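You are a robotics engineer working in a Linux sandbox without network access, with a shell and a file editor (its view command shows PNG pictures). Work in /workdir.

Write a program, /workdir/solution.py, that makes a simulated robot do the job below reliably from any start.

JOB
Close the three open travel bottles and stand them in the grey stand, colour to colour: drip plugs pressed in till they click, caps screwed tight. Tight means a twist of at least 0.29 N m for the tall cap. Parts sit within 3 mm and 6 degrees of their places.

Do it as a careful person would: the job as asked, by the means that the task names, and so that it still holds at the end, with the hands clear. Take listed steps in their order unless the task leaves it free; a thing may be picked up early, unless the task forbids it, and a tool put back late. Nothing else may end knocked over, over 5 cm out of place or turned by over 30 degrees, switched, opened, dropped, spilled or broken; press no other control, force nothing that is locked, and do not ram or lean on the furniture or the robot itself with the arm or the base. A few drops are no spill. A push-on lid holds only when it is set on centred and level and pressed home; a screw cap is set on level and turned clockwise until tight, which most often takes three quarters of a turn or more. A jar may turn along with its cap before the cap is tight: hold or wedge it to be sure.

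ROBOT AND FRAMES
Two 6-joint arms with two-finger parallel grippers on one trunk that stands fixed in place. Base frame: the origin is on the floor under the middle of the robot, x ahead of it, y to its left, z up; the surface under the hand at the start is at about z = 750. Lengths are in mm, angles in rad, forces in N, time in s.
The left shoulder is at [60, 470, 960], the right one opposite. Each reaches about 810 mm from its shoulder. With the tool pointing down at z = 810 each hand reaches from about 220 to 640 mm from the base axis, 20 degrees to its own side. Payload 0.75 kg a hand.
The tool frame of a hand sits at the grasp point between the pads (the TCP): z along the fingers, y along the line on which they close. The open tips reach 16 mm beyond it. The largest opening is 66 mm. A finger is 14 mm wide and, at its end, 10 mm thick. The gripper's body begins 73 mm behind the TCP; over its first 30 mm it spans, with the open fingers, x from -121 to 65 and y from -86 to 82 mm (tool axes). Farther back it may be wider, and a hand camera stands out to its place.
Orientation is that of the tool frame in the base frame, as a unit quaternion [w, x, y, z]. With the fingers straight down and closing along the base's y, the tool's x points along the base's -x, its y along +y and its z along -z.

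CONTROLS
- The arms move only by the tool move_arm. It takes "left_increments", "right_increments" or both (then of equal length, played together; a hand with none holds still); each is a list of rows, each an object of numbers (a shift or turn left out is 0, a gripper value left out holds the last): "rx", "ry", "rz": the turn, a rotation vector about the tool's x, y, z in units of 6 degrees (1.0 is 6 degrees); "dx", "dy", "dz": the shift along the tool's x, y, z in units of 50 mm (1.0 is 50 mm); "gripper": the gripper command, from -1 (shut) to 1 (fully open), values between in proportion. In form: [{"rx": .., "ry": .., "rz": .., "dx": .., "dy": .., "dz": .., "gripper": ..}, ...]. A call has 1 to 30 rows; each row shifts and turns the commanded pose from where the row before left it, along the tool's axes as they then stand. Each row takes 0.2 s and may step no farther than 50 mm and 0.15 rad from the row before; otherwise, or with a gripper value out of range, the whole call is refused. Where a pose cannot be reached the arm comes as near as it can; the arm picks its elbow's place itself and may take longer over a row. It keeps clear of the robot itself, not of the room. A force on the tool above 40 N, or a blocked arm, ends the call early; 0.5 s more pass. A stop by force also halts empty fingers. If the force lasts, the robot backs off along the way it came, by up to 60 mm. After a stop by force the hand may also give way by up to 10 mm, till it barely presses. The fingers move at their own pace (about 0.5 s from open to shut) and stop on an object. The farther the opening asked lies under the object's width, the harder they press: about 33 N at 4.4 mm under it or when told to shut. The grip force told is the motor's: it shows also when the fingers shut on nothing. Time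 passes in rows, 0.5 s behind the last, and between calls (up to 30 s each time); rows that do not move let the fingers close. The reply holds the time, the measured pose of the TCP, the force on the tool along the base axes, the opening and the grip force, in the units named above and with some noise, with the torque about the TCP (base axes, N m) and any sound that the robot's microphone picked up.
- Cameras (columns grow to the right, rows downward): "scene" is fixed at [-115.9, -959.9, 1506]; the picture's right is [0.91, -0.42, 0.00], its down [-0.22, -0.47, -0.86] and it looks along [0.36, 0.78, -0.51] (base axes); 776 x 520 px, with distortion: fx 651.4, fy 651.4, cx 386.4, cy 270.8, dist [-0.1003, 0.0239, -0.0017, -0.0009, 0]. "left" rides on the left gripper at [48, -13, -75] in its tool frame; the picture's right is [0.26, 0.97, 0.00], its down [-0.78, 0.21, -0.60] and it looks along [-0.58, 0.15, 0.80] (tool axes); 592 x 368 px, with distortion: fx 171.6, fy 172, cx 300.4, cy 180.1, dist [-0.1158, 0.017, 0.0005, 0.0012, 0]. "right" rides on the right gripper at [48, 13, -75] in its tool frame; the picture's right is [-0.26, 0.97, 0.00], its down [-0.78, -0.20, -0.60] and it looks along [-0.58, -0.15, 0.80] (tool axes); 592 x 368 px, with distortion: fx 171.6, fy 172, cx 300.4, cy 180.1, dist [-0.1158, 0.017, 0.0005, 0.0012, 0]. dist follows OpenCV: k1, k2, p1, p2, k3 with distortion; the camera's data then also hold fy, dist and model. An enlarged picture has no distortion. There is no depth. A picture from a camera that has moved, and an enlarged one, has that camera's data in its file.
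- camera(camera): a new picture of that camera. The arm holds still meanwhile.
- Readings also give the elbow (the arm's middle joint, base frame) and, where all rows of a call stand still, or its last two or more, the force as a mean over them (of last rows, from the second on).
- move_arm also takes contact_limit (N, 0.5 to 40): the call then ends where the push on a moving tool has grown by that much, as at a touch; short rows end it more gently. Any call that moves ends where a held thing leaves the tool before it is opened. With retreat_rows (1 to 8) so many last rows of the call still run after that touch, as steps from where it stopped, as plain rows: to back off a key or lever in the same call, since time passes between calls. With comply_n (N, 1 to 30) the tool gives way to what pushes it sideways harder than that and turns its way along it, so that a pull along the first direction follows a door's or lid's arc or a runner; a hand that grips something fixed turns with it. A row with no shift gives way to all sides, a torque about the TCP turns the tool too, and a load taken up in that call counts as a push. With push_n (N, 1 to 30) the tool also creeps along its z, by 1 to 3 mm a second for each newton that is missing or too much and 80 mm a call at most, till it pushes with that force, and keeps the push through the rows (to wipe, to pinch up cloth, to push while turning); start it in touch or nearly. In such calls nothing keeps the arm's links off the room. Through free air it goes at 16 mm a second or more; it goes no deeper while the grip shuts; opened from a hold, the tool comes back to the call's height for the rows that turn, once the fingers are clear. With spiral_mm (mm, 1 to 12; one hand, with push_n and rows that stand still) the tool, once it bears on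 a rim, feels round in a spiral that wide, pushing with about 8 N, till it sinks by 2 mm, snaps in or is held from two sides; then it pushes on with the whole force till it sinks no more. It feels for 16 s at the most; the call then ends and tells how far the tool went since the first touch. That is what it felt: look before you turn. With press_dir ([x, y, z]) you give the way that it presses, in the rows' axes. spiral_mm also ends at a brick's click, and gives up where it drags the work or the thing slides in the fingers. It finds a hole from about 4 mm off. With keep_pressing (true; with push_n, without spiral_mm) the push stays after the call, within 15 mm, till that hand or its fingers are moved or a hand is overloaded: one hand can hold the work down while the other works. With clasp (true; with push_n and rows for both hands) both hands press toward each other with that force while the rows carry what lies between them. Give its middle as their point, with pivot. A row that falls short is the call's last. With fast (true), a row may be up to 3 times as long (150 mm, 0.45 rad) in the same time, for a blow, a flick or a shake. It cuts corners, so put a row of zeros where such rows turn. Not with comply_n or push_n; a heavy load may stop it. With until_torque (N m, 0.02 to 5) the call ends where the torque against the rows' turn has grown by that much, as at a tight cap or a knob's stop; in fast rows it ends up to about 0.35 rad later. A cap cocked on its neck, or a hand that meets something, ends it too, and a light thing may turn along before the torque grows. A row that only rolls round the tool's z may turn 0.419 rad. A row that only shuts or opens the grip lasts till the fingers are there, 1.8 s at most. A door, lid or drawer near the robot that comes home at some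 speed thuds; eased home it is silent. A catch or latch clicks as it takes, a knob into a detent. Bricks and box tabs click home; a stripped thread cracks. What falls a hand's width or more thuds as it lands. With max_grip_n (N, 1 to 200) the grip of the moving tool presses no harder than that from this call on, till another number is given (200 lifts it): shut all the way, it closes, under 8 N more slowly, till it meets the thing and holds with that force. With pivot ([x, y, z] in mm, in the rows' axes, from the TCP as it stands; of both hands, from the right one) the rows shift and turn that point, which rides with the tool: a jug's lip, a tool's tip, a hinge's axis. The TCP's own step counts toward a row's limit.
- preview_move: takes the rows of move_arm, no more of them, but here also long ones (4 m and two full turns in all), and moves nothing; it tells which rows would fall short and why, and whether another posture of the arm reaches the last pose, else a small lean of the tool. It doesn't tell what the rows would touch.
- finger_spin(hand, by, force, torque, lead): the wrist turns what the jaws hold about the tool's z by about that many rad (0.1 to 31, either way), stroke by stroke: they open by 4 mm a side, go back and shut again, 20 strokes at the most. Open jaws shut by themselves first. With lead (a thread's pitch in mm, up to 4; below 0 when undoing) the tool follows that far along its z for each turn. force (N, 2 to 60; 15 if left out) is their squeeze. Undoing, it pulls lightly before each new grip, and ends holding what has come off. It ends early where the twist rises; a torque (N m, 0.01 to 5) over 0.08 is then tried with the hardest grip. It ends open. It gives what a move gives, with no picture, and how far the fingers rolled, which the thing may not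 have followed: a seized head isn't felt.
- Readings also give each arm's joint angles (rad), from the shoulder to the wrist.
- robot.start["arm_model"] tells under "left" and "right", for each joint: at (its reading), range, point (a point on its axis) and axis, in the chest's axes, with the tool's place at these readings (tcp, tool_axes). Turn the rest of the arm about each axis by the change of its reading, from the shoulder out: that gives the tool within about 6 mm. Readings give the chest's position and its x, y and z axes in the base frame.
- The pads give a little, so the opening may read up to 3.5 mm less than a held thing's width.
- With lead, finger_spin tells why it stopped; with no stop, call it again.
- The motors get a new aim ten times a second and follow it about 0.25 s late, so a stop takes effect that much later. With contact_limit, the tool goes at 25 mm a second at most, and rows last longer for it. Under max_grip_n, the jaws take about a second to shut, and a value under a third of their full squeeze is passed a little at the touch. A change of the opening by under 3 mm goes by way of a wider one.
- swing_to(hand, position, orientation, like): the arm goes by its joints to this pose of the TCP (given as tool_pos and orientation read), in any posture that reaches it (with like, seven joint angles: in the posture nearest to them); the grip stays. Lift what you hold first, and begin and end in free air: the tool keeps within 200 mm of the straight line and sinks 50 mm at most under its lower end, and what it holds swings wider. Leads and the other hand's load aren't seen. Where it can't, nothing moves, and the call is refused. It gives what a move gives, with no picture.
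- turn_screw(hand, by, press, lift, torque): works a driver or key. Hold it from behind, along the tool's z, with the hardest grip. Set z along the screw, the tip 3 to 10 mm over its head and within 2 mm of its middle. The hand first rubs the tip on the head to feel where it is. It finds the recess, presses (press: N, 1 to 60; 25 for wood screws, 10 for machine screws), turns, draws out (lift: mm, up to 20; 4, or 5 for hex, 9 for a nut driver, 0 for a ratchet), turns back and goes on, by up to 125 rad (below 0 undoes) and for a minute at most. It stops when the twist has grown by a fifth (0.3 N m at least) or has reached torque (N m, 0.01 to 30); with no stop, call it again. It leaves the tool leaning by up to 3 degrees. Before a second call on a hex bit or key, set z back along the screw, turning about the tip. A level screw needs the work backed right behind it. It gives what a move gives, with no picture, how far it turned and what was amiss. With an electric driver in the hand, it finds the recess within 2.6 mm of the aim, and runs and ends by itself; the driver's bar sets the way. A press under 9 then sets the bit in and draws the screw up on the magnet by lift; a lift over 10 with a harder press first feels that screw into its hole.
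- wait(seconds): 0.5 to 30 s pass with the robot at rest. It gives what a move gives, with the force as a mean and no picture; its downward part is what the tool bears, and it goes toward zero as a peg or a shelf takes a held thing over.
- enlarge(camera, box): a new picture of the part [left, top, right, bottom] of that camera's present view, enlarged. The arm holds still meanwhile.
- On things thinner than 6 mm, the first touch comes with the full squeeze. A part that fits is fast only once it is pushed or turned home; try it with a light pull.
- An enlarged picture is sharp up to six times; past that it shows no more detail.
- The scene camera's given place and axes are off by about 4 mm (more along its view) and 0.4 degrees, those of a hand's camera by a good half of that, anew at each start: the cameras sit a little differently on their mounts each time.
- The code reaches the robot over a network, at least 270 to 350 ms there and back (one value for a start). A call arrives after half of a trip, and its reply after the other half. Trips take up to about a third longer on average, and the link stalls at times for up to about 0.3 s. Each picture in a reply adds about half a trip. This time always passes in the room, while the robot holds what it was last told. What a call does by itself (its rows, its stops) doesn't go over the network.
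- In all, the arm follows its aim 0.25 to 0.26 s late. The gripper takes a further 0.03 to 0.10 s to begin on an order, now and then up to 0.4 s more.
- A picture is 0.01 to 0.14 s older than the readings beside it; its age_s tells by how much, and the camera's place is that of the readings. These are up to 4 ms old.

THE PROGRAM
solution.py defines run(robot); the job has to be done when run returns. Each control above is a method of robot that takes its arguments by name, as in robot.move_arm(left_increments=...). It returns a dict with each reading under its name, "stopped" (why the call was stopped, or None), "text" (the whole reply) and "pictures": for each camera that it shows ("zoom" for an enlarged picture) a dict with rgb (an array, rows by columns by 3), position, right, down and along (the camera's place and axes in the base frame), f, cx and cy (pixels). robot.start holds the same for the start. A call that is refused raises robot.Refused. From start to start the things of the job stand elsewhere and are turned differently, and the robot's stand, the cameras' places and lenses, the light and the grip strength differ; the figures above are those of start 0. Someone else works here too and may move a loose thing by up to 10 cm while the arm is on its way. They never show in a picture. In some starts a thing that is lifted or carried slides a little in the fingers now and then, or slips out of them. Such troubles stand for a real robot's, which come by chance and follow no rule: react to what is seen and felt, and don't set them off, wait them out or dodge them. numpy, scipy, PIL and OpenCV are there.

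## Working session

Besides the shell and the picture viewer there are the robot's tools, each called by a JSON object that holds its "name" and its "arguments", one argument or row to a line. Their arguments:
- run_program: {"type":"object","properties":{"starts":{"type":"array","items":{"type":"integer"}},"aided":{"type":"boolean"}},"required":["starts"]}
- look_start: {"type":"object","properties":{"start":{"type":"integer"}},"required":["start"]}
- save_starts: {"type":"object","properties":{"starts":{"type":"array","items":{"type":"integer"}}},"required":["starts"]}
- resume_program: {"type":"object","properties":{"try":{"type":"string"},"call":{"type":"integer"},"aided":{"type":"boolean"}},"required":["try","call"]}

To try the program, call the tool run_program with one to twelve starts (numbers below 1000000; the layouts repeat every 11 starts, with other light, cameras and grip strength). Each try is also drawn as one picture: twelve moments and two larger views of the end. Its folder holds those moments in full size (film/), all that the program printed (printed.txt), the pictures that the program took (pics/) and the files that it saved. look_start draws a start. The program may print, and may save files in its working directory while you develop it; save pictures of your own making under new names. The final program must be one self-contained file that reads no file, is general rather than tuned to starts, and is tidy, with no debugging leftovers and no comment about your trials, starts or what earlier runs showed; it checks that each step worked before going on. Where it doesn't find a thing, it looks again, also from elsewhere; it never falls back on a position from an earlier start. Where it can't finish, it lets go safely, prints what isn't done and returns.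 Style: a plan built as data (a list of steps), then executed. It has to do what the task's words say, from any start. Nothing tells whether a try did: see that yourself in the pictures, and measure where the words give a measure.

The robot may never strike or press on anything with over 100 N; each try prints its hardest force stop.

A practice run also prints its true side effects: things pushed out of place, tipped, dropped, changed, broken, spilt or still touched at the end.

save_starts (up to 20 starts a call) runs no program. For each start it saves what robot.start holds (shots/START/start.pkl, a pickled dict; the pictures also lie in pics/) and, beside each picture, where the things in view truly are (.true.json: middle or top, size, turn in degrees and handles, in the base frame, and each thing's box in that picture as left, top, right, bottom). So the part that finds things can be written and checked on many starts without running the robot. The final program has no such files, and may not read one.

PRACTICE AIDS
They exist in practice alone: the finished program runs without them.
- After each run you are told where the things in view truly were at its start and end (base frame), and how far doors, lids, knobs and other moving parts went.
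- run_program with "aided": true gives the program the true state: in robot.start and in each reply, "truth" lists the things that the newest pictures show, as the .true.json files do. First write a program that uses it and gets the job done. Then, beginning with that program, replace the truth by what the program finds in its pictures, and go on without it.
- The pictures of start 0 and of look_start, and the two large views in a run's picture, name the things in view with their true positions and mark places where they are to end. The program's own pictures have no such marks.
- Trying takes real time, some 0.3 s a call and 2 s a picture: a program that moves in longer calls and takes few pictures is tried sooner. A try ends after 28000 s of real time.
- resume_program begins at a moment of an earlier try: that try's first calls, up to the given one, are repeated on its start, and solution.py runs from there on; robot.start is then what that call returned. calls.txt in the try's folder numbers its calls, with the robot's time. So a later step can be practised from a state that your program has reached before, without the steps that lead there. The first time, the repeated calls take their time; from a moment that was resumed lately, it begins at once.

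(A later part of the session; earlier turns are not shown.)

```bash
cd /workdir/dev; cat p6_grips.py p4_paths.py
```

```text
# ---------------------------------------------------------------- choosing grips

LEAST_GAP = 4.0
LIFT = {"bottle": 48.0, "plug": 34.0, "cap": 42.0}
SLANTS = {"bottle": (0, 15, 30, 45, 55, 64, 72), "plug": (0, 15, 30, 42, 52, 66, 72, 78, 90, 105, 117, 135, 155),
          "cap": (0, 15, 30, 45, 60, 75, 90, 110, 135, 160)}
MOST_FITTING_SLANT = {"bottle": 75 * DEG, "plug": 55 * DEG, "cap": 80 * DEG}
RELEASE_LEAN = 23 * DEG
STROKE_STEP = 15 * DEG
NOZZLE_WIDTH, FLANGE_WIDTH = 11.4, 21.0


@dataclass(eq=False)
class Grip:
    """A hold on a part: the tool's slant to the part's axis and its pose in the part's frame."""
    slant: float
    pose: np.ndarray
    opening: float
    width: float

    def on(self, part, turn):
        """The tool's pose when this grip is taken from a side, counted from the lower side."""
        axes = rot_z(bearing(part.axis)) @ rot_y(part.tilt) if part.tilt > 0.2 else turn_onto(UP, part.axis)
        return frame(axes @ rot_z(turn), part.foot) @ self.pose


def grip_at(height, bite, slant, opening, width, flipped=False):
    axes = hand_axes(0, slant, np.pi * flipped)
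    return Grip(slant, frame(axes, UP * height - axes @ [TIP_X, 0, TIP_Z - bite]), opening, width)


@lru_cache(None)
def grips_for(kind):
    """The grips for a kind of part, but for those from which the camera would miss a bottle's band."""
    grips = []
    for degrees, flipped in itertools.product(SLANTS[kind], (False, True)):
        slant = degrees * DEG
        if kind == "bottle":
            measures = (50, 8 + 5 * np.sin(slant), slant, 52, 34)
        elif kind == "cap":
            measures = (21, 8, slant, 46, 27.6)
        elif slant < MOST_FITTING_SLANT["plug"]:
            measures = (10.7 + 4 * np.cos(slant) + 7.3 * np.sin(slant), 4, slant, 28, NOZZLE_WIDTH)
        else:
            measures = (8.8, 5, slant, 38, FLANGE_WIDTH)
        if not flipped or degrees > (60 if kind == "bottle" else 0):
            grips.append(grip_at(*measures, flipped))
    return grips


HOLDING_GRIPS = (grip_at(42, 13, 74 * DEG, 50, 34), grip_at(38, 13, 68 * DEG, 50, 34))
TURNING_GRIPS = tuple(grip_at(23, 7, slant * DEG, 44, 27.6) for slant in (0, 10, 20, 30, 40))


def backed_off(tool, part):
    """The pose from which the open fingers close in on a part, and to which they return."""
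    depth = TIP_Z - carry(inverse(tool), part.points())[:, 2].min()
    return shifted(tool, UP * 8 - tool[:3, 2] * (depth + 12))


def aligned(tool, part, target):
    """The tool's pose that takes a part along to a target's place and axis with the least turn."""
    turn = turn_onto(part.axis, target.axis)
    return frame(turn @ tool[:3, :3], target.middle + turn @ (tool[:3, 3] - part.middle))


def lies_nose_down(part):
    return part.kind == "plug" and part.tilt > 90 * DEG


def strain(path):
    """How awkward postures are: a stretched elbow, a straight wrist, a hand rolled far."""
    _, _, elbow, swivel, wrist, roll = abs(np.array(path)).T
    return (2 * max(0, 0.9 - elbow.min()) + 4 * max(0, 0.45 - wrist.min())
            + 0.2 * swivel.max() ** 2 + 0.07 * roll.max() ** 2)


@dataclass(eq=False)
class Reach:
    """One arm's grip on a part in one pose, the pose above it, and the loose parts in its way."""
    arm: Arm
    grip: Grip
    part: Part
    tool: np.ndarray
    above: np.ndarray
    joints: np.ndarray
    cost: float
    points: np.ndarray = None
    blockers: tuple = ()


@dataclass(eq=False)
class Move:
    """Two reaches that belong together: both ends of a carry, or the holding and the turning hand."""
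    first: Reach
    second: Reach
    cost: float
    sweep: float = 0.0

    @property
    def blockers(self):
        return self.first.blockers + self.second.blockers


@lru_cache(None)
def hands_gap(side, holding, turning, steps):
    """The room between the two hands on one bottle, with one turned by so many steps from the other."""
    other = SIDES[1 - SIDES.index(side)]
    tool = frame(rot_z(steps * STROKE_STEP), UP * (SEAT_HEIGHT["cap"] - THREAD_DEPTH)) @ turning.pose
    return Hand(side, 36).distance(holding.pose, carry(tool, Hand(other, turning.opening).skin)).min()


class Planner:
    """Works out which arm takes a part by which grip, and where a part can be put down meanwhile."""

    BLOCKER_COST, STOPOVER_COST, FAILURE_COST = 5.0, 2.0, 0.6

    def __init__(self, mover):
        self.mover, self.arms, self.room = mover, mover.arms, mover.room
        self.failures = Counter()

    def reach(self, arm, grip, part, turn, lift=0.0):
        """A reach, not yet checked for room, if the arm can close in, back off and lift."""
        tool = grip.on(part, turn)
        if tool[2, 2] > (-0.2 if self.room.is_loose(part) else 0.05) or abs(tool[2, 1]) > 0.45:
            return None
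        path, poses = [], [shifted(tool, UP * lift)] * (lift > 0) + [backed_off(tool, part), tool]
        for pose in poses:
            path.append(arm.true.solve(pose, 0.3))
            if path[-1] is None:
                return None
        wrist = np.array(path)[:, 4]
        if abs(np.diff(path, axis=0)).max() > 0.9 or (wrist.min() < 0.13 and wrist.max() > -0.13):
            return None
        return Reach(arm, grip, part, tool, poses[0], path[0], strain(path) + 2 * tool[2, 1] ** 2
                     + self.FAILURE_COST * self.failures[arm, grip, part.key])

    def has_room(self, reach, poses):
        """Add what the things around cost to a reach; the fingertips may all but touch the table."""
        skin = Hand(reach.arm.side, reach.grip.opening).skin
        reach.points = np.concatenate([carry(pose, skin) for pose in poses])
        tips = np.tile(skin[:, 2] > TIP_Z - 10, len(poses))
        if self.room.fixed_clearance(reach.points + np.outer(tips, UP * 5)) < LEAST_GAP:
            return False
        gaps = self.room.gaps(reach.points + np.outer(tips, UP * 3))
        reach.blockers = tuple(part for part, space in gaps.items() if space < LEAST_GAP)
        reach.cost += self.BLOCKER_COST * len(reach.blockers) + sum(
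            (12 - space) / 8 for space in gaps.values() if LEAST_GAP <= space < 12)
        return all(map(self.room.is_loose, reach.blockers))

    def reaches(self, choices, most_slant=np.pi, least_slant=0.0):
        """The best reach for a part in any of these poses, for each arm and grip that has one."""
        best, kind = {}, choices[0].kind
        grips = [grip for grip in grips_for(kind) if least_slant <= grip.slant < most_slant]
        for key in itertools.product(self.arms.values(), grips):
            found = [self.reach(*key, part, turn, LIFT[kind])
                     for part in choices for turn in np.arange(24) * STROKE_STEP]
            for reach in sorted(filter(None, found), key=lambda reach: reach.cost):
                if key in best and reach.cost >= best[key].cost:
                    break
                back = backed_off(reach.tool, reach.part)
                poses = [reach.above, reach.tool, blend(reach.tool, back, 0.5), back]
                if self.has_room(reach, poses) and (key not in best or reach.cost < best[key].cost):
                    best[key] = reach
        return best

    def link(self, here, there):
        """The cheapest move with one grip for both ends and a way between them, or None."""
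        moves = []
        for first, second in ((here[key], there[key]) for key in here if key in there):
            lean = max(angle_between(reach.tool[:3, 2], -UP) for reach in (first, second))
            wrist_flips = first.joints[4] * second.joints[4] < 0
            moves.append(Move(first, second, first.cost + second.cost + (lean / 0.95) ** 2 + wrist_flips))
        for move in sorted(moves, key=lambda move: move.cost)[:8]:
            first, load = move.first, move.first.part.moved(inverse(move.first.tool))
            if move.blockers or self.mover.route(first.arm, first.joints, move.second.joints,
                                                 first.grip.width, load, alone=True) is not None:
                return move
        return None

    def free_spots(self, part, keep_clear=np.zeros((0, 3))):
        """Level spots away from other things, handy for the arms and not far from the part."""
        room, rated = self.room, []
        low = keep_clear[keep_clear[:, 2] < BOARD_Z + part.length + 25]
        for along, sideways in itertools.product(range(-260, 261, 20), range(-190, 131, 20)):
            spot = room.stand.centre + rot_z(room.stand.heading) @ [along, sideways, 0]
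            spot[2] = room.level_at(spot)
            space = min([90] + [norm((other.middle - spot)[:2]) for other in room.parts.values()])
            if (space > 55 and norm(spot - part.middle) > 35 and spot[0] > 300 and room.is_flat(spot, 24)
                    and room.fixed_clearance(spot + circle(12) * 30 + UP * 12) > 5
                    and not (np.linalg.norm((low - spot)[:, :2], axis=1) < 34).any()):
                stretch = min(arm.distance_to(spot) for arm in self.arms.values())
                rated.append((norm(spot - part.middle) / 400 + max(0, stretch - 480) / 50 - space / 60, spot))
        spots = []
        for _, spot in sorted(rated, key=lambda pair: pair[0]):
            if all(norm(spot - other) > 70 for other in spots):
                spots.append(spot)
        return spots

    def stopovers(self, part, spots):
        """Poses in which a part could be left on free spots: standing, or lying with its top toward an arm."""
        for spot in () if lies_nose_down(part) else spots[:5]:
            yield resting(*part.key, spot, spot[2])
        for turn, spot in itertools.product((180, 130, 230, 80, 280), spots[:3]) if part.tilt > 45 * DEG else ():
            heading = min(self.arms.values(), key=lambda arm: arm.distance_to(spot)).heading_to(spot)
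            yield resting(*part.key, spot, spot[2], LYING_TILT[part.kind], heading + turn * DEG)

    def goals(self, part, spots):
        """Reaches for a part's seat; a lying plug is first stood on the table, where it rights itself."""
        if lies_nose_down(part):
            return self.reaches([resting(*part.key, spot, spot[2], RELEASE_LEAN, bearing(way))
                                 for spot in spots[:4] for way in circle(12)], 80 * DEG, 60 * DEG)
        return self.reaches([self.room.seat(*part.key)], MOST_FITTING_SLANT[part.kind])

    def toward_seat(self, part):
        """The move that takes a part to its seat, or to a spot from which that is easier."""
        with self.room.without(part):
            spots = self.free_spots(part)
            here, there = self.reaches([part]), self.goals(part, spots)
            best = self.link(here, there)
            least = best.cost if best else np.inf
            for stop in self.stopovers(part, spots) if least > 3.5 else ():
                via = self.reaches([stop])
                first = self.link(here, via)
                second = first and self.link(via, there)
                if second and first.cost + second.cost + self.STOPOVER_COST < least:
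                    best, least = first, first.cost + second.cost + self.STOPOVER_COST
                    if second.cost < 3 and first.second.cost < 1.5:
                        break
        if best is None:
            raise Setback(f"no grip brings {part} to its place")
        return best

    def regrip(self, part):
        """The easiest reach from above for a part where it is."""
        with self.room.without(part):
            found = self.reaches([part], MOST_FITTING_SLANT[part.kind]).values()
        if not any(not reach.blockers for reach in found):
            raise Setback(f"no grip reaches {part}")
        return min((reach for reach in found if not reach.blockers), key=lambda reach: reach.cost + reach.grip.slant)

    def aside(self, part, keep_clear):
        """A move that takes a part out of the way of the points."""
        with self.room.without(part):
            here, moves = self.reaches([part]), []
            for stop in self.stopovers(part, self.free_spots(part, keep_clear)):
                moves += filter(None, [self.link(here, self.reaches([stop]))])
                if len(moves) > 2:
                    break
        if not moves:
            raise Setback(f"{part} is in the way and cannot be moved")
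        return min(moves, key=lambda move: move.cost)

    def parking(self, arm):
        """A reach that leaves an arm's load on a free spot, posed as it was before it was taken."""
        grip, part = arm.origin.grip, arm.origin.part
        for spot in self.free_spots(arm.carried)[:8]:
            stops = [resting(*part.key, spot, spot[2], part.tilt, bearing(way)) for way in circle(8)]
            reach = self.reaches(stops, grip.slant + DEG, grip.slant).get((arm, grip))
            if reach and not reach.blockers and (
                    self.mover.route(arm, arm.joints, reach.joints, arm.width, arm.load) is not None):
                return reach
        raise Setback(f"there is no place to put {part} down")

    def around(self, arm, grip, part):
        """The reaches with room for a grip on a standing part, by their number of steps round it."""
        with self.room.without(part):
            found = {k: self.reach(arm, grip, part, k * STROKE_STEP) for k in range(24)}
            return {k: reach for k, reach in found.items()
                    if reach and self.has_room(reach, [reach.above, blend(reach.above, reach.tool, 0.5), reach.tool])}

    def screwing(self, bottle, cap):
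        """One hand's hold on the bottle and the other's clockwise stroke on the cap."""
        moves = []
        for holder in self.arms.values():
            worker = self.mover.other(holder)
            holds = [item for grip in HOLDING_GRIPS for item in self.around(holder, grip, bottle.stood_up()).items()]
            for turns in (self.around(worker, grip, cap.stood_up()) for grip in TURNING_GRIPS):
                for (side, hold), start in itertools.product(holds, turns):
                    stroke, space = [], 18.0
                    while len(stroke) < 7 and (start - len(stroke)) % 24 in turns:
                        turn = turns[(start - len(stroke)) % 24]
                        space = min(space, hands_gap(holder.side, hold.grip, turn.grip, (start - len(stroke) - side) % 24))
                        stroke.append(turn)
                        if len(stroke) > 2 and space > 7:
                            sweep = (len(stroke) - 1) * STROKE_STEP
                            cost = hold.cost + max(t.cost for t in stroke) + turn.grip.slant * 2 + 2 / sweep - space / 7
                            moves.append((Move(hold, stroke[0], cost, sweep), stroke[:]))
        for move, stroke in sorted(moves, key=lambda pair: pair[0].cost):
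            holder, worker = move.first.arm, move.second.arm
            path, held = [worker.solve(turn.tool) for turn in stroke], holder.solve(move.first.tool)
            if steady(path, 0.6) and all(gap_to_arm(body_points(worker, q, 44), holder, held, 36) > 6 for q in path):
                return move
        raise Setback(f"the two hands find no room together at {bottle}")


# ---------------------------------------------------------------- moving clear of things

ROOM_TO_SLIDE = 12.0


def segment_distance(points, a, b):
    share = np.clip((points - a) @ (b - a) / ((b - a) @ (b - a)), 0, 1)
    return np.linalg.norm(points - a - share[:, None] * (b - a), axis=1)


def body_points(arm, joints, opening):
    """Points over the gripper and along the forearm."""
    elbow, wrist, tool = arm.true.links(joints)
    forearm = wrist + np.outer(np.linspace(0, 0.7, 5), elbow - wrist) - UP * 35
    return np.r_[carry(tool, Hand(arm.side, round(opening)).skin), forearm]


def gap_to_arm(points, arm, joints, opening):
    """The least distance of points from an arm in a posture."""
    elbow, wrist, tool = arm.true.links(joints)
    near = points[segment_distance(points, wrist, tool[:3, 3]) < 170]
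    least = Hand(arm.side, round(opening)).distance(tool, near).min() if len(near) else 45.0
    return min(least, segment_distance(points, wrist, elbow).min() - 45,
               segment_distance(points, elbow, arm.true.shoulder).min() - 55)


def reach_for(arm, pose):
    """Joints for a pose, drawn in toward the shoulder as far as the arm's length demands."""
    inward = -level(arm.heading_to(pose[:3, 3]))
    for back in range(0, 130, 10):
        joints = arm.true.solve(shifted(pose, inward * back), 0.35)
        if joints is not None:
            return joints
    return None


def steady(path, most=0.35):
    """Whether a path of joints is complete and without jumps."""
    return all(q is not None for q in path) and abs(np.diff(path, axis=0)).max() < most


def joint_leg(arm, start, end):
    count = int(max(abs(end - start).max() / 0.1,
                    norm(gap(arm.true.pose(start), arm.true.pose(end))[:3]) / 22)) + 1
    return [start + (end - start) * share for share in np.linspace(0, 1, count + 1)]


def straight_leg(arm, start, end):
    first, last = arm.true.pose(start), arm.true.pose(end)
    step = gap(first, last)
    count = int(max(norm(step[3:]) / 0.1, norm(step[:3]) / 22)) + 1
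    leg = [start] + [arm.true.solve(blend(first, last, (k + 1) / count), 0.1) for k in range(count)]
    return leg if steady(leg) and abs(np.array(leg)[:, 4]).min() > 0.25 else None


class Mover:
    """Finds and follows ways for the arms through the room."""

    def __init__(self, arms, room):
        self.arms, self.room = arms, room

    def other(self, arm):
        return self.arms[SIDES[1 - SIDES.index(arm.side)]]

    def clearance(self, arm, joints, opening, load=None, alone=False):
        """Room left around an arm and its load, which is a part posed in the tool's frame."""
        points = body_points(arm, joints, opening)
        if load is not None:
            carried = carry(arm.true.pose(joints), load.points())
            points = np.r_[points, carried, carried - UP * ROOM_TO_SLIDE * (load.kind == "bottle")]
        least = self.room.clearance(points)
        if alone:
            return least
        other = self.other(arm)
        return min(least, gap_to_arm(points, other, other.joints, other.width) - 3)

    def route(self, arm, start, goal, opening, load=None, alone=False, lowest=0):
        """Legs of joints from one posture to another, as low as is safe, or None."""
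        ends = [self.clearance(arm, q, opening, load, alone=alone) for q in (start, goal)]
        spots = [arm.true.pose(q)[:3, 3] for q in (start, goal)]
        most_tilt = load and max(load.moved(arm.true.pose(q)).tilt for q in (start, goal)) + 10 * DEG

        def safe(joints):
            pose = arm.true.pose(joints)
            need = min([14.0] + [end - 1 + 0.15 * norm(pose[:3, 3] - spot) for end, spot in zip(ends, spots)])
            spills = load is not None and load.kind == "bottle" and load.moved(pose).tilt > most_tilt
            return not spills and self.clearance(arm, joints, opening, load, alone=alone) >= need

        def leg(a, b):
            for option in (straight_leg(arm, a, b), joint_leg(arm, a, b)):
                if option is not None and all(safe(q) for q in option[1:]):
                    return option
            return None

        def raised(joints, height):
            pose = arm.true.pose(joints)
            return joints if pose[2, 3] > height - 5 else reach_for(arm, shifted(pose, UP * (height - pose[2, 3])))

        heights = [(z, []) for z in (0, 870, 900, 930, 960, 1000, 1040)] + [(940, [arm.rest]), (1020, [arm.rest])]
        for detour in ([raised(start, z), *via, raised(goal, z)] for z, via in heights if z >= lowest):
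            if any(q is None for q in detour):
                continue
            stops, legs = [start, *detour, goal], []
            for a, b in zip(stops, stops[1:]):
                if abs(a - b).max() > 1e-6:
                    legs.append(leg(a, b))
                    if legs[-1] is None:
                        break
            else:
                return legs
        return None

    def travel(self, arm, goal, opening=None):
        width = arm.width if opening is None else max(opening, arm.width)
        for lowest in (0, 950, 1010):
            legs = self.route(arm, arm.joints, goal, width, arm.load, lowest=lowest)
            if legs is not None and all(arm.run_leg(leg) for leg in legs):
                break
        else:
            raise Setback(f"the {arm.side} arm has no clear way")
        if opening is not None and abs(opening - arm.width) > 3:
            arm.open(opening)

    def rest(self, arm):
        """Send an arm to its resting place, after the other one if that is in its way."""
        if abs(arm.joints - arm.rest).max() > 0.05:
            if self.route(arm, arm.joints, arm.rest, arm.width, arm.load) is None:
                self.travel(self.other(arm), self.other(arm).rest)
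            self.travel(arm, arm.rest)
```

```bash
cd /workdir/dev; cat p1_geometry.py p3_arm.py
```

```text
"""Close three travel bottles (drip plug, then screw cap) and stand them in their stand.

Lengths are in mm, angles in rad and poses are 4 x 4 matrices, unless a name says otherwise.
"""
import copy
import itertools
from collections import Counter
from contextlib import contextmanager
from dataclasses import dataclass, replace
from functools import lru_cache

import cv2
import numpy as np
from scipy.ndimage import map_coordinates
from scipy.optimize import least_squares
from scipy.spatial import ConvexHull
from scipy.spatial.transform import Rotation

SIDES = ("left", "right")
COLOURS = ("blue", "pink", "green")
UP = np.array([0.0, 0.0, 1.0])
DEG = np.pi / 180

TABLE_Z = 750.0
BOARD_Z = 756.0
STAND_Z = 782.0
HOLE_OFFSET = {"blue": 60.0, "pink": 0.0, "green": -60.0}
RING_RADII = (19.0, 25.0)


class Setback(Exception):
    """A step did not work out; it may be tried again from what is seen then."""


# ---------------------------------------------------------------- geometry

def norm(vector):
    return float(np.linalg.norm(vector))


def unit(vectors):
    vectors = np.asarray(vectors, float)
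    return vectors / np.maximum(np.linalg.norm(vectors, axis=-1, keepdims=True), 1e-9)


def rot(vector):
    return cv2.Rodrigues(np.asarray(vector, float))[0]


def rot_y(angle):
    c, s = np.cos(angle), np.sin(angle)
    return np.array([[c, 0, s], [0, 1, 0], [-s, 0, c]])


def rot_z(angle):
    c, s = np.cos(angle), np.sin(angle)
    return np.array([[c, -s, 0], [s, c, 0], [0, 0, 1]])


def turn_of(matrix):
    return Rotation.from_matrix(matrix[:3, :3]).as_rotvec()


def angle_between(a, b):
    return float(np.arctan2(norm(np.cross(a, b)), np.dot(a, b)))


def turn_onto(a, b):
    """The smallest rotation that takes direction a to direction b."""
    return rot(unit(np.cross(a, b)) * angle_between(a, b))


def wrap(angle):
    return (angle + np.pi) % (2 * np.pi) - np.pi


def bearing(vector):
    return float(np.arctan2(vector[1], vector[0]))


def level(angle):
    return np.array([np.cos(angle), np.sin(angle), 0.0])


def across(axis):
    """Two unit vectors square to an axis and to each other."""
    first = unit(np.cross(axis, [1, 0, 0] if abs(axis[0]) < 0.8 else [0, 1, 0]))
    return first, np.cross(axis, first)


def frame(rotation, position):
    pose = np.eye(4)
    pose[:3, :3], pose[:3, 3] = rotation, position
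    return pose


def inverse(pose):
    return frame(pose[:3, :3].T, -pose[:3, :3].T @ pose[:3, 3])


def carry(pose, points):
    return np.asarray(points) @ pose[:3, :3].T + pose[:3, 3]


def shifted(pose, shift):
    return frame(pose[:3, :3], pose[:3, 3] + shift)


def nudge(six):
    """A small pose change given as a shift and a rotation vector."""
    return frame(rot(six[3:]), six[:3])


def gap(pose, target):
    """Shift and rotation vector from one pose to another, in the axes they are given in."""
    return np.r_[target[:3, 3] - pose[:3, 3], turn_of(target[:3, :3] @ pose[:3, :3].T)]


def blend(pose, target, share):
    step = gap(pose, target) * share
    return frame(rot(step[3:]) @ pose[:3, :3], pose[:3, 3] + step[:3])


def hand_axes(heading, lean=0.0, roll=0.0):
    """Tool axes with the fingers down, swung by `lean` toward `heading`, then rolled."""
    return rot_z(heading) @ rot_y(np.pi - lean) @ rot_z(roll)


# ---------------------------------------------------------------- kinematics

class Chain:
    """Closed-form kinematics of one arm, built from the robot's own description of it."""

    JOINTS = [0, 1, 3, 4, 5, 6]

    def __init__(self, model, chest):
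        at = np.array(model["at"])[self.JOINTS]
        points = np.array(model["point"])[self.JOINTS]
        upper = points[2] - points[1]
        self.limits = np.array(model["range"])[self.JOINTS]
        self.sign = np.sign(model["axis"][0][2])
        self.upper = norm(upper)
        self.fore = norm(points[4] - points[2])
        self.hand = norm(model["tcp"] - points[4])
        self.kink = np.arccos(upper[2] / self.upper) - at[1]
        self.base = chest @ frame(np.eye(3), points[1])
        self.zero = np.zeros(6)
        self.twist = np.eye(3)
        axes = chest[:3, :3] @ np.array(model["tool_axes"]).T
        self.twist = rot_z(turn_of(self.pose(at)[:3, :3].T @ axes)[2])

    @property
    def shoulder(self):
        return self.base[:3, 3]

    def links(self, joints):
        """The elbow, the wrist and the tool's pose."""
        q = joints + self.zero
        plane = self.base[:3, :3] @ rot_z(self.sign * q[0])
        elbow = self.shoulder + plane @ rot_y(q[1] + self.kink)[:, 2] * self.upper
        fore = plane @ rot_y(q[1] + q[2])
        wrist = elbow + fore[:, 2] * self.fore
        tool = fore @ rot_z(self.sign * q[3]) @ rot_y(q[4]) @ rot_z(self.sign * q[5]) @ self.twist
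        return elbow, wrist, frame(tool, wrist + tool[:, 2] * self.hand)

    def pose(self, joints):
        return self.links(joints)[2]

    def jacobian(self, joints):
        here = self.pose(joints)
        return np.array([gap(here, self.pose(joints + step)) / 1e-4 for step in np.eye(6) * 1e-4]).T

    def solve(self, pose, least_bend=0.2):
        """Joints for a pose with the elbow up and the forearm unflipped, or None."""
        local = inverse(self.base) @ pose
        wrist = local[:3, 3] - local[:3, 2] * self.hand
        cosine = (wrist @ wrist - self.upper ** 2 - self.fore ** 2) / (2 * self.upper * self.fore)
        if not -0.8 < cosine < np.cos(least_bend):
            return None
        bend = np.arccos(cosine)
        heading = bearing(wrist)
        lean = np.arctan2(np.hypot(*wrist[:2]), wrist[2]) - np.arctan2(
            self.fore * np.sin(bend), self.upper + self.fore * cosine)
        rest = (rot_z(heading) @ rot_y(lean + bend)).T @ local[:3, :3] @ self.twist.T
        swivel = (np.arctan2(rest[1, 2], rest[0, 2]) + np.pi / 2) % np.pi - np.pi / 2
        rest = rot_z(-swivel) @ rest
        pitch = np.arctan2(rest[0, 2], rest[2, 2])
        roll = np.arctan2(rest[1, 0], rest[1, 1])
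        q = np.array([self.sign * heading, lean - self.kink, bend + self.kink,
                      self.sign * swivel, pitch, self.sign * roll]) - self.zero
        inside = (q > self.limits[:, 0] + 0.04) & (q < self.limits[:, 1] - 0.04)
        return q if inside.all() else None


# ---------------------------------------------------------------- one arm

FULL_OPENING = 66.0
JOINT_STIFFNESS = np.array([65.0, 235.0, 190.0, 25.0, 100.0, 25.0]) * 1000
JOINT_TOLERANCE = np.array([0.4, 0.4, 0.6, 1.5, 1.2, 3.0]) / 1000
ROWS_TILL_DRIFT = 200


class Arm:
    """One arm: its readings, the pose it was told, and the calibration that links them to the room."""

    def __init__(self, robot, side):
        self.robot, self.side = robot, side
        start = robot.start
        chest = frame(np.array(start["chest axes"]).T, start["chest position"])
        self.told = Chain(start["arm_model"][side], chest)
        self.true = Chain(start["arm_model"][side], chest)
        self.lens = View(start["pictures"][side])
        self.heard = ""
        self.read(start)
        self.told_mount = inverse(self.told.pose(self.joints)) @ self.lens.told
        self.mount = self.told_mount
        self.aim = self.joints.copy()
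        self.way = np.zeros(6)
        self.trim = np.zeros((2, 6))
        self.sightings = []
        self.in_step, self.rows_played = False, 0
        self.load = self.origin = self.retreat = None
        self.opening = FULL_OPENING
        self.rest = self.told.solve(frame(hand_axes(0), self.told.shoulder * [1, 1, 0] + [290, 0, 1030]))

    # readings

    def read(self, reply):
        self.reply = reply
        self.heard += str(reply.get("heard") or "")
        w, x, y, z = reply[f"{self.side}_orientation"]
        pose = frame(Rotation.from_quat([x, y, z, w]).as_matrix(), reply[f"{self.side}_tool_pos"])
        joints = np.array(reply[f"{self.side}_joint angles"])[Chain.JOINTS]
        self.joints = self.refined(joints, pose, 8e-4)
        self.width = reply[f"{self.side}_width"]
        self.force = np.array(reply[f"{self.side}_wrist_force"], float)
        self.moment = np.array(reply[f"{self.side}_moment"], float)

    def refined(self, joints, pose, turn_noise):
        weight = 1 / np.repeat([0.1, turn_noise], 3)
        slope = np.r_[self.told.jacobian(joints) * weight[:, None], np.eye(6) / 5e-4]
        error = np.r_[gap(self.told.pose(joints), pose) * weight, np.zeros(6)]
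        return joints + np.linalg.lstsq(slope, error, rcond=None)[0]

    @property
    def pose(self):
        return self.true.pose(self.joints)

    @property
    def carried(self):
        return self.load.moved(self.pose)

    def holds_load(self):
        return self.load is not None and 3 < self.width < self.origin.grip.width + 4

    def slide_at(self, pose):
        """How much lower the load hangs at a pose than it would if it had not slid in the fingers."""
        taken = self.origin.part.moved(inverse(self.origin.tool))
        return max(0.0, taken.moved(pose).middle[2] - self.load.moved(pose).middle[2])

    def is_borne(self, pose):
        """Whether something keeps the hand from coming down to a pose."""
        lag = self.pose[2, 3] - pose[2, 3]
        return lag > 9 or (lag > 4 and self.force[2] > 8)

    def heard_click(self):
        return "snap" in self.heard or "click" in self.heard

    def heading_to(self, point):
        return bearing(point - self.true.shoulder)

    def distance_to(self, point):
        return norm((point - self.true.shoulder)[:2])

    def solve(self, pose):
        joints = self.true.solve(pose, 0.1)
        if joints is None:
            raise Setback(f"the {self.side} arm cannot reach {pose[:3, 3].round()}")
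        return joints

    # pictures

    def look(self, points=None, margin=0.0):
        """A picture from the hand, enlarged to the points and so many millimetres around them."""
        self.lens.pose = self.pose @ self.mount
        view = take_picture(self.robot, self.side, self.lens, points, margin)
        view.joints = self.refined(self.joints, view.told @ inverse(self.told_mount), 2e-4)
        self.place(view)
        return view

    def place(self, view):
        view.tool = self.true.pose(view.joints)
        view.pose = view.tool @ self.mount

    def sight_stand(self, view, stand):
        """Keep what a picture of the stand tells of the camera's true pose."""
        seen, score = spot_stand(view, stand.centre, 70)
        starts = [view.pose] * (len(self.sightings) > 2) + [stand_as_seen(stand, seen) @ view.pose] * (score > 0.3)
        fits = [fit_to_stand(view, stand, start, [30] * 3 + [0.1] * 3) for start in starts]
        pose, curvature, share = max(fits, key=lambda fit: fit[2], default=(None, None, 0))
        if share < 0.5:
            return False
        spread = np.linalg.inv(curvature + np.eye(6) * 1e-6) + np.diag([0.4] * 3 + [0.003] * 3) ** 2
        weight = np.linalg.cholesky(np.linalg.inv(spread)).T
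        self.sightings.append((view.joints, pose, stand.centre, weight))
        return True

    def calibrate(self, mount_shift=None):
        """Fit the joints' zeros, the base and the camera's mount to the sightings of the stand."""
        prior = np.array([0.02] * 3 + [0.035] * 3 + [20, 20, 5, 0.015, 0.015, 0.05] + [2.5] * 3 + [0.005] * 3)
        expected = np.zeros(len(prior))
        if mount_shift is not None:
            expected[12:15], prior[12:15] = mount_shift, 0.3

        def adopt(x):
            self.true.zero = x[:6]
            self.true.base = self.told.base @ nudge(x[6:12])
            self.mount = shifted(self.told_mount @ nudge(np.r_[0, 0, 0, x[15:]]), x[12:15])

        def misfit(scaled):
            adopt(expected + scaled * prior)
            errors = [scaled]
            for joints, pose, centre, weight in self.sightings:
                change = self.true.pose(joints) @ self.mount @ inverse(pose)
                errors.append(weight @ np.r_[carry(change, centre) - centre, turn_of(change)])
            return np.concatenate(errors)

        fit = least_squares(misfit, np.zeros(len(prior)), loss="soft_l1", f_scale=2.5)
        errors = np.linalg.norm(misfit(fit.x)[len(prior):].reshape(-1, 6), axis=1)
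        if len(errors) > 4 and errors.max() > 6:
            del self.sightings[errors.argmax()]
            return self.calibrate(mount_shift)
        return errors

    # motion

    def lead(self, joints, way):
        """How far the aim has to lie ahead of each joint, against weight and friction."""
        elbow, wrist, tool = self.told.links(joints)
        outward = unit((wrist - self.told.shoulder) * [1, 1, 0])
        arm, fore, hand = ((b - a) @ outward for a, b in
                           ((self.told.shoulder, wrist), (elbow, wrist), (wrist, tool[:3, 3])))
        sag = np.array([0, 0.039 * arm + 0.012 * hand, 0.036 * fore + 0.01 * hand, 0, 0.022 * hand, 0])
        drag = np.array([4.5, 2 + 0.56 * sag[1], 7.0, 2.0, 2.5, 5.5])
        trim = self.trim.mean(0) + way * (self.trim[0] - self.trim[1]) / 2
        return (way * drag - sag) / 1000 + trim

    def aims_for(self, path):
        """The aims that lead the joints along a path, with the slack taken up first."""
        aims, previous = [], self.joints
        for joints in path:
            step = joints - previous
            moving = abs(step) > JOINT_TOLERANCE
            way = np.where(moving, np.sign(step), self.way)
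            if not aims and (way != self.way).any():
                slack = previous + self.lead(previous, np.where(way != self.way, 0.6 * way, way))
                aims.append(np.where(way != self.way, slack, self.aim))
            self.way, previous = way, np.where(moving, joints, previous)
            aims.append(joints + self.lead(joints, way))
        return aims

    def rows_for(self, aims):
        rows, pose = [], self.told.pose(self.aim)
        for aim in aims:
            target = self.told.pose(aim)
            step = gap(pose, target)
            count = int(max(norm(step[:3]) / 48, norm(step[3:]) / 0.147)) + 1
            start = pose
            for k in range(1, count + 1):
                after = blend(start, target, k / count)
                local = inverse(pose) @ after
                values = np.r_[local[:3, 3] / 50, turn_of(local) / (6 * DEG)]
                rows.append(dict(zip(("dx", "dy", "dz", "rx", "ry", "rz"), map(float, values))))
                pose = after
            self.aim = aim
        return rows

    def send(self, rows, **options):
        """Play rows; a call that ends early leaves the told pose unknown."""
        self.rows_played += len(rows)
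        for first in range(0, len(rows), 30):
            self.read(self.robot.move_arm(**{f"{self.side}_increments": rows[first:first + 30]}, **options))
            if self.reply["stopped"]:
                self.in_step = False
                return False
        return True

    def swing(self, joints):
        """Go by the joints, which makes the told pose known again. The robot refuses this close to things."""
        way = np.where(abs(joints - self.joints) > 2e-3, np.sign(joints - self.joints), 0)
        aim = joints + self.lead(joints, way)
        pose = self.told.pose(aim)
        x, y, z, w = Rotation.from_matrix(pose[:3, :3]).as_quat()
        try:
            self.read(self.robot.swing_to(hand=self.side, position=pose[:3, 3].tolist(),
                                          orientation=[w, x, y, z], like=np.insert(aim, 2, 0).tolist()))
        except self.robot.Refused:
            return False
        self.aim, self.way, self.in_step, self.rows_played = aim, way, not self.reply["stopped"], 0
        if not self.in_step:
            raise Setback(f"the {self.side} arm was stopped: {self.reply['stopped']}")
        return True

    def follow(self, path, learn=0.5, push=0.0):
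        """Follow joints, pushing down with a force; in free air, learn from the error that is left."""
        if not self.in_step and not self.swing(self.joints):
            self.way, self.in_step, self.rows_played = np.zeros(6), True, ROWS_TILL_DRIFT
            self.aim = self.joints + self.lead(self.joints, self.way)
        moving = abs(path[-1] - self.joints) > JOINT_TOLERANCE
        aims = np.array(self.aims_for(path)) - self.told.jacobian(path[-1])[2] * push / JOINT_STIFFNESS
        if not self.send(self.rows_for(aims)):
            raise Setback(f"the {self.side} arm was stopped: {self.reply['stopped']}")
        error = np.clip(path[-1] - self.joints, -0.005, 0.005) * moving
        self.trim = np.clip(self.trim + learn * error * [self.way > 0, self.way < 0], -0.012, 0.012)

    def line(self, pose, speed=120.0):
        """The joint path of a straight move, eased at both ends."""
        here = self.pose
        step = gap(here, pose)
        count = int(max(norm(step[:3]) / speed, norm(step[3:]) / 0.55) / 0.2 * 1.25) + 2
        shares = np.arange(1, count + 1) / count
        shares = shares - np.sin(2 * np.pi * shares) / (2 * np.pi) * 0.35
        return [self.solve(blend(here, pose, share)) for share in shares]

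    def go(self, pose, speed=120.0, learn=0.5):
        self.follow(self.line(pose, speed), learn)

    def inch(self, pose, point, learn=0.6):
        """A small step that brings a point of the tool exactly to where the pose has it.

        The big joints have wide slack, so where they would have to turn back the wrist stands in.
        """
        joints = self.solve(pose)
        slope = self.true.jacobian(joints)
        slope = np.r_[slope[:3] + np.cross(slope[3:].T, pose[:3, :3] @ point).T, slope[3:] * 25]
        back = (joints - self.joints) * self.way < 0
        for held in ([0] + [k for k in (1, 2) if back[k]], [0]):
            change = np.zeros(6)
            change[held] = (self.joints - joints)[held]
            change[change == 0] = np.linalg.lstsq(slope[:, change == 0], -slope @ change, rcond=None)[0]
            error = slope @ change
            if abs(change).max() < 0.04 and norm(error[:3]) < 0.2 and norm(error[3:]) < 0.5:
                joints, self.way[0] = joints + change, 0
                break
        self.follow([(self.joints + joints) / 2, joints], learn)

    def glide(self, leg):
        """Follow joints, eased at both ends."""
        shares = np.linspace(0, 1, int(len(leg) * 0.8) + 3)[1:]
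        places = (shares - np.sin(2 * np.pi * shares) / (2 * np.pi) * 0.3) * (len(leg) - 1)
        if len(leg) > 1:
            self.follow(np.array([np.interp(places, np.arange(len(leg)), q) for q in leg.T]).T)

    def run_leg(self, leg):
        """Follow a leg of a route and tell whether that worked; a straight wrist is best passed by a swing."""
        leg = np.array(leg)
        straight = np.flatnonzero(abs(leg[:, 4]) < 0.3)
        if len(straight):
            first, last = max(straight[0] - 1, 0), min(straight[-1] + 1, len(leg) - 1)
            self.glide(leg[:first + 1])
            leg = leg[last if self.swing(leg[last]) else first:]
        self.glide(leg)
        if abs(self.joints - leg[-1]).max() > 0.06 or self.rows_played > ROWS_TILL_DRIFT:
            self.swing(leg[-1])
        leeway = 0.2 if abs(leg[-1, 4]) > 0.2 else 1.0
        miss = gap(self.pose, self.true.pose(leg[-1]))
        return abs(self.joints - leg[-1]).max() < leeway and norm(miss[:3]) < 25 and norm(miss[3:]) < 0.15

    def relax(self):
        """Stop pushing and twisting, so that the hand stays put when it lets go."""
        if self.in_step:
            self.way = np.zeros(6)
            self.send(self.rows_for([self.joints + self.lead(self.joints, self.way)] * 2))

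    def open(self, opening):
        self.opening = opening
        self.send([{"gripper": 2 * opening / FULL_OPENING - 1}])

    def shut(self):
        self.send([{"gripper": -1.0}, {}])


def take_picture(robot, camera, lens, points=None, margin=0.0):
    if points is not None:
        around = np.r_[np.eye(3), -np.eye(3)] * margin
        pixels = lens.project(np.reshape(points, (-1, 1, 3)) + around).reshape(-1, 2)
        low, high = pixels.min(0), pixels.max(0)
        half = np.maximum((high - low) / 2, lens.size / 12)
        middle = np.clip((low + high) / 2, np.minimum(half, lens.size / 2),
                         np.maximum(lens.size - half, lens.size / 2))
        box = np.r_[np.maximum(middle - half, 0), np.minimum(middle + half, lens.size)]
        if (half < 0.42 * lens.size).all():
            reply = robot.enlarge(camera=camera, box=[int(round(v)) for v in box])
            return View(reply["pictures"]["zoom"])
    return View(robot.camera(camera=camera)["pictures"][camera])
```

```bash
cd /workdir/dev; cat p2a_vision.py p2b_outline.py; cat sub.py
```

```text
# ---------------------------------------------------------------- pictures

TINT_WEIGHTS = {"blue": (-1.0, 0.0, 1.0), "pink": (1.0, -2.0, 1.0), "green": (-1.0, 2.0, -1.0)}
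TINT_LEVEL = {"blue": 0.09, "pink": 0.09, "green": 0.15}


class View:
    """A picture with its lens, the camera pose that came with it and the corrected pose."""

    def __init__(self, picture):
        self.rgb = cv2.GaussianBlur(np.asarray(picture["rgb"], np.float32), (0, 0), 0.7)
        self.size = np.array(self.rgb.shape[1::-1], float)
        self.focal = np.array([picture["f"], picture.get("fy", picture["f"])], float)
        self.middle = np.array([picture["cx"], picture["cy"]], float)
        self.dist = np.array(picture.get("dist", np.zeros(5)), float)
        axes = np.array([picture["right"], picture["down"], picture["along"]], float).T
        self.told = frame(Rotation.from_matrix(axes).as_matrix(), picture["position"])
        self.pose = self.told
        self.tool = None
        self.layers = {channel: self.rgb[..., channel] for channel in range(3)}

    @property
    def eye(self):
        return self.pose[:3, 3]

    def project(self, points, pose=None):
        """Pixels of points; those far outside the lens's field come out far outside the picture."""
        pose = self.pose if pose is None else pose
        local = (np.asarray(points) - pose[:3, 3]) @ pose[:3, :3]
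        depth = np.maximum(local[..., 2], 1.0)
        x, y = local[..., 0] / depth, local[..., 1] / depth
        if self.dist.any():
            k1, k2, p1, p2, k3 = self.dist
            r2 = np.minimum(x * x + y * y, 7.0)
            gain = 1 + r2 * (k1 + r2 * (k2 + r2 * k3))
            xy = np.clip(x * y, -4, 4)
            x, y = (x * gain + 2 * p1 * xy + p2 * (r2 + 2 * np.minimum(x * x, r2)),
                    y * gain + 2 * p2 * xy + p1 * (r2 + 2 * np.minimum(y * y, r2)))
        return np.stack([x, y], -1) * self.focal + self.middle

    def rays(self, pixels):
        plain = (np.asarray(pixels, float) - self.middle) / self.focal
        if self.dist.any():
            criteria = (cv2.TERM_CRITERIA_COUNT, 30, 0)
            plain = cv2.undistortPointsIter(plain.reshape(-1, 1, 2), np.eye(3), self.dist,
                                            None, None, criteria).reshape(plain.shape)
        return unit(np.concatenate([plain, np.ones_like(plain[..., :1])], -1) @ self.pose[:3, :3].T)

    def on_level(self, pixels, height):
        rays = self.rays(pixels)
        return self.eye + rays * ((height - self.eye[2]) / np.minimum(rays[..., 2:], -1e-3))

    def shows(self, pixels, margin=0.0):
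        return ((pixels >= margin) & (pixels <= self.size - 1 - margin)).all(-1)

    def scale(self, point):
        """Pixels to the millimetre at a point."""
        sides = across(unit(point - self.eye))
        return float(np.mean([norm(self.project(point + s) - self.project(point)) for s in sides]))

    def layer(self, name):
        """A channel by its number, a colour's strength regardless of shade, or the "light"."""
        if name not in self.layers:
            total = self.rgb.sum(-1)
            self.layers[name] = (total / 3 if name == "light"
                                 else self.rgb @ np.float32(TINT_WEIGHTS[name]) / (total + 40))
        return self.layers[name]

    def mask(self, colour):
        return self.layer(colour) > TINT_LEVEL[colour]

    def sample(self, name, pixels, outside=np.nan):
        where = [pixels[..., 1], pixels[..., 0]]
        return map_coordinates(self.layer(name), where, order=1, cval=outside)

    def is_black(self, pixels):
        """Where the picture shows the robot's own black parts."""
        tint = np.max([self.sample(c, pixels, 0) / TINT_LEVEL[c] for c in COLOURS], 0)
        return (self.sample("light", pixels, 0) < 42) & (tint < 1)


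def profiles(view, name, pixels, normals, span):
    steps = np.arange(-span - 1.5, span + 1.6, 0.5)
    return steps, view.sample(name, pixels[:, None] + steps[:, None] * normals[:, None])


def peaks(steps, response):
    """The sub-pixel place and the height of each row's greatest value."""
    response = np.nan_to_num(response, nan=-1.0)
    rows = np.arange(len(response))
    best = np.clip(response.argmax(1), 1, response.shape[1] - 2)
    before, top, after = (response[rows, best + k] for k in (-1, 0, 1))
    fine = np.clip((before - after) / (2 * np.minimum(before - 2 * top + after, -1e-6)), -1, 1)
    return steps[best] + fine * 0.5, top


def colour_edges(view, colour, pixels, normals, span):
    """Where a colour ends along outward normals, and which of these edges are usable."""
    steps, values = profiles(view, colour, pixels, normals, span)
    offset, fall = peaks(steps[3:-3], values[:, :-6] - values[:, 6:])
    edges = pixels + normals * offset[:, None]
    inside = view.sample(colour, edges - 2 * normals, 0) > 0.8 * TINT_LEVEL[colour]
    return edges, (fall > 0.45 * TINT_LEVEL[colour]) & inside


def sharp_edges(view, pixels, normals, span):
    """Where the picture changes most along the normals, and whether that stands out."""
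    steps = np.arange(-span - 1.5, span + 1.6, 0.5)
    places = pixels[:, None] + steps[:, None] * normals[:, None]
    values = np.stack([view.sample(channel, places) for channel in range(3)], -1)
    change = np.linalg.norm(values[:, 4:] - values[:, :-4], axis=-1)
    offset, step = peaks(steps[2:-2], change / np.sqrt(values[:, 2:-2].mean(-1) + 20))
    return pixels + normals * offset[:, None], (step > 0.7) & (abs(offset) < span)


def robust_fit(residuals, guess, sigma, width, rounds=4):
    """Gauss-Newton with Cauchy weights of that width and a prior about zero; also the curvature."""
    x = np.array(guess, float)
    steps = np.diag(np.minimum(sigma, 1.0) * 1e-3)
    for _ in range(rounds):
        error = residuals(x)
        slope = np.array([(residuals(x + s) - error) / s.sum() for s in steps]).T
        weight = 1 / (1 + (error / width) ** 2) / (3 * width) ** 2
        curvature = slope.T @ (slope * weight[:, None])
        x -= np.linalg.solve(curvature + np.diag(sigma ** -2.0),
                             slope.T @ (weight * error) + x / sigma ** 2)
    return x, curvature


def circle(count):
    angles = np.arange(count) * 2 * np.pi / count
    return np.c_[np.cos(angles), np.sin(angles), np.zeros(count)]


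def loop_normals(view, points, outward, pose=None):
    """Pixels of a closed loop of points, with the normals that point the outward way."""
    pixels = view.project(points, pose)
    tangent = np.roll(pixels, -1, 0) - np.roll(pixels, 1, 0)
    normals = unit(tangent[:, ::-1] * [1, -1])
    side = ((view.project(points + 0.1 * outward, pose) - pixels) * normals).sum(1)
    return pixels, normals * np.sign(side)[:, None]


# ---------------------------------------------------------------- the stand

@dataclass
class Stand:
    centre: np.ndarray
    heading: float

    def hole(self, colour):
        return self.centre + level(self.heading) * HOLE_OFFSET[colour]

    def local(self, points):
        return (np.asarray(points) - self.centre) @ rot_z(self.heading)


def spot_stand(view, around, reach):
    """The best match for the three rings in a top view of the picture, and its score (0 to 1)."""
    cell = 2.5
    ticks = np.arange(-reach - 90, reach + 90, cell)
    ground = np.stack(np.meshgrid(around[0] + ticks, around[1] + ticks, [STAND_Z]), -1)[:, :, 0]
    pixels = view.project(ground).astype(np.float32)
    radius = np.hypot(*np.meshgrid(np.arange(-14, 15), np.arange(-14, 15))) * cell
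    ring, blank = (radius > 18.5) & (radius < 25.5), (radius < 14) | ((radius > 29) & (radius < 35))
    kernel = np.float32(ring / ring.sum() - blank / blank.sum())
    match = {}
    for colour in COLOURS:
        top = cv2.remap(np.float32(view.mask(colour)), pixels, None, cv2.INTER_LINEAR)
        match[colour] = cv2.dilate(cv2.filter2D(top, -1, kernel), np.ones((3, 3)))
    best = (-1.0, None)
    for heading in np.arange(0, 360, 3) * DEG:
        total = 0
        for colour in COLOURS:
            shift = np.c_[np.eye(2), -level(heading)[:2] * HOLE_OFFSET[colour] / cell]
            total = total + cv2.warpAffine(match[colour], shift, match[colour].shape) / 3
        total = cv2.GaussianBlur(total, (0, 0), 1)
        where = np.unravel_index(total.argmax(), total.shape)
        if total[where] > best[0]:
            best = (float(total[where]), Stand(ground[where].astype(float), heading))
    return best[1], best[0]


def fit_to_stand(view, stand, start, sigma):
    """Move the camera till the stand's rings lie on their picture.

    Returns the camera's pose, the curvature of the fit and the share of the rings that was seen.
    """
    ring = circle(60)
    pivot = frame(np.eye(3), stand.centre)

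    def camera(x):
        return pivot @ nudge(x) @ inverse(pivot) @ start

    x, scale = np.zeros(6), view.scale(stand.centre)
    for slack in (5.0, 4.0, 2.5, 1.5, 1.0, 1.0):
        span = max(2.0, slack * scale)
        found = []
        for colour, (radius, way) in itertools.product(COLOURS, zip(RING_RADII, (-1, 1))):
            points = stand.hole(colour) + ring * radius
            pixels, normals = loop_normals(view, points, ring * way, camera(x))
            edges, usable = colour_edges(view, colour, pixels, normals, span)
            found.append(np.c_[points, edges, normals][usable])
        points, edges, normals = np.split(np.concatenate(found), [3, 5], 1)

        def misfit(x):
            return ((view.project(points, camera(x)) - edges) * normals).sum(1)

        x, curvature = robust_fit(misfit, x, np.array(sigma), max(0.4, span / 8))
    return camera(x), curvature, (abs(misfit(x)) < max(0.8, 0.35 * scale)).sum() / (6 * len(ring))


def stand_as_seen(stand, seen):
    """The change of a camera's pose that makes a stand seen at one place lie at another."""
    return frame(rot_z(stand.heading), stand.centre) @ inverse(frame(rot_z(seen.heading), seen.centre))


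def moved_stand(stand, change):
    return Stand(np.r_[carry(change, stand.centre)[:2], STAND_Z], stand.heading + turn_of(change)[2])


def settle_stand(view, rough):
    """The stand's place on its level, fitted finely to one picture."""
    pose, _, _ = fit_to_stand(view, rough, view.pose, [20, 20, 0.01, 1e-4, 1e-4, 0.1])
    return moved_stand(rough, view.pose @ inverse(pose))


# ---------------------------------------------------------------- outlines of solids

def hull_of(view, points, pose=None):
    """The corners of a convex solid's outline: their places, their pixels, the sides' normals."""
    pixels = view.project(points, pose)
    order = cv2.convexHull(np.float32(pixels), returnPoints=False)[:, 0]
    points, pixels = points[order], pixels[order]
    sides = np.roll(pixels, -1, 0) - pixels
    return points, pixels, unit(sides[:, ::-1] * [1, -1])


def depth_in(hull, pixels):
    """How far inside a convex outline pixels lie; below zero they are outside."""
    _, corners, normals = hull
    return ((corners * normals).sum(1) - pixels @ normals.T).min(-1)


def outline(view, solids, count=90, pose=None):
    """Points along the joint outline of convex solids, with their pixels and outward normals."""
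    hulls = [hull_of(view, solid, pose) for solid in solids]
    lengths = [np.r_[0, np.cumsum(np.linalg.norm(np.roll(h[1], -1, 0) - h[1], axis=1))] for h in hulls]
    step = max(max(run[-1] for run in lengths) / count, 0.7)
    found = []
    for hull, run in zip(hulls, lengths):
        corners, _, normals = hull
        at = np.arange(step / 2, run[-1], step)
        side = np.searchsorted(run, at) - 1
        share = ((at - run[side]) / (run[side + 1] - run[side]))[:, None]
        points = corners[side] * (1 - share) + np.roll(corners, -1, 0)[side] * share
        pixels = view.project(points, pose)
        free = view.shows(pixels, 2)
        for other in hulls:
            if other is not hull:
                free &= depth_in(other, pixels) < -0.3
        found.append(np.c_[points, pixels, normals[side]][free])
    return np.split(np.concatenate(found), [3, 5], 1)


# ---------------------------------------------------------------- the fingers in the picture

TIP_X, TIP_Z = 2.9, 16.5
PADS = np.array([TIP_X, 0, TIP_Z - 4])
FINGER_END = ((0.0, 5.1, 0.15, 1.75), (-40.0, 13.3, 2.0, 19.0))
FINGER_ROOT = (FINGER_END[1], (-80.0, 24.0, 2.0, 34.0))


def finger_solids(width, sections=FINGER_END):
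    """Both fingers in the tool's frame; a section is depth, half breadth, inner and outer face."""
    return [np.array([[TIP_X + x * half, way * (width / 2 + y), TIP_Z + depth]
                      for depth, half, *faces in sections for x in (-1, 1) for y in faces])
            for way in (-1, 1)]


def fit_fingers(view, width):
    """How far the camera sits from its assumed place on the hand, or None if that is unclear."""
    mount = inverse(view.tool) @ view.pose
    scale = view.scale(carry(view.tool, [0, 0, TIP_Z]))
    shift = np.zeros(3)
    for slack in (9.0, 6.0, 4.0, 2.5, 1.5, 1.0, 1.0):
        span = max(2.0, slack * scale)
        points, pixels, normals = outline(view, finger_solids(width), 240, shifted(mount, shift))
        steps, light = profiles(view, "light", pixels, normals, span)
        offset, rise = peaks(steps[3:-3], (light[:, 6:] - light[:, :-6]) / (light[:, 6:] + light[:, :-6] + 30))
        edges = pixels + normals * offset[:, None]
        near_tip = points[:, 2] > TIP_Z - 22
        weight = np.where(points[:, 2] > TIP_Z - 4, 1.0, 0.4) * (rise > 0.1) * near_tip

        def misfit(shift):
            return ((view.project(points, shifted(mount, shift)) - edges) * normals).sum(1) * weight

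        shift, _ = robust_fit(misfit, shift, np.full(3, 4.0), max(0.3, span / 6))
    good = (abs(misfit(shift)) < 0.8) & (weight > 0)
    return shift if good.sum() > 0.55 * near_tip.sum() else None
def sub(fn,*pairs):
    s=open(fn).read()
    for a,b in pairs:
        if isinstance(a,tuple):
            i=s.index(a[0]); j=s.index(a[1],i) if a[1] else len(s); s=s[:i]+b+s[j:]
        else:
            assert a in s,(fn,a); s=s.replace(a,b)
    open(fn,'w').write(s)
```

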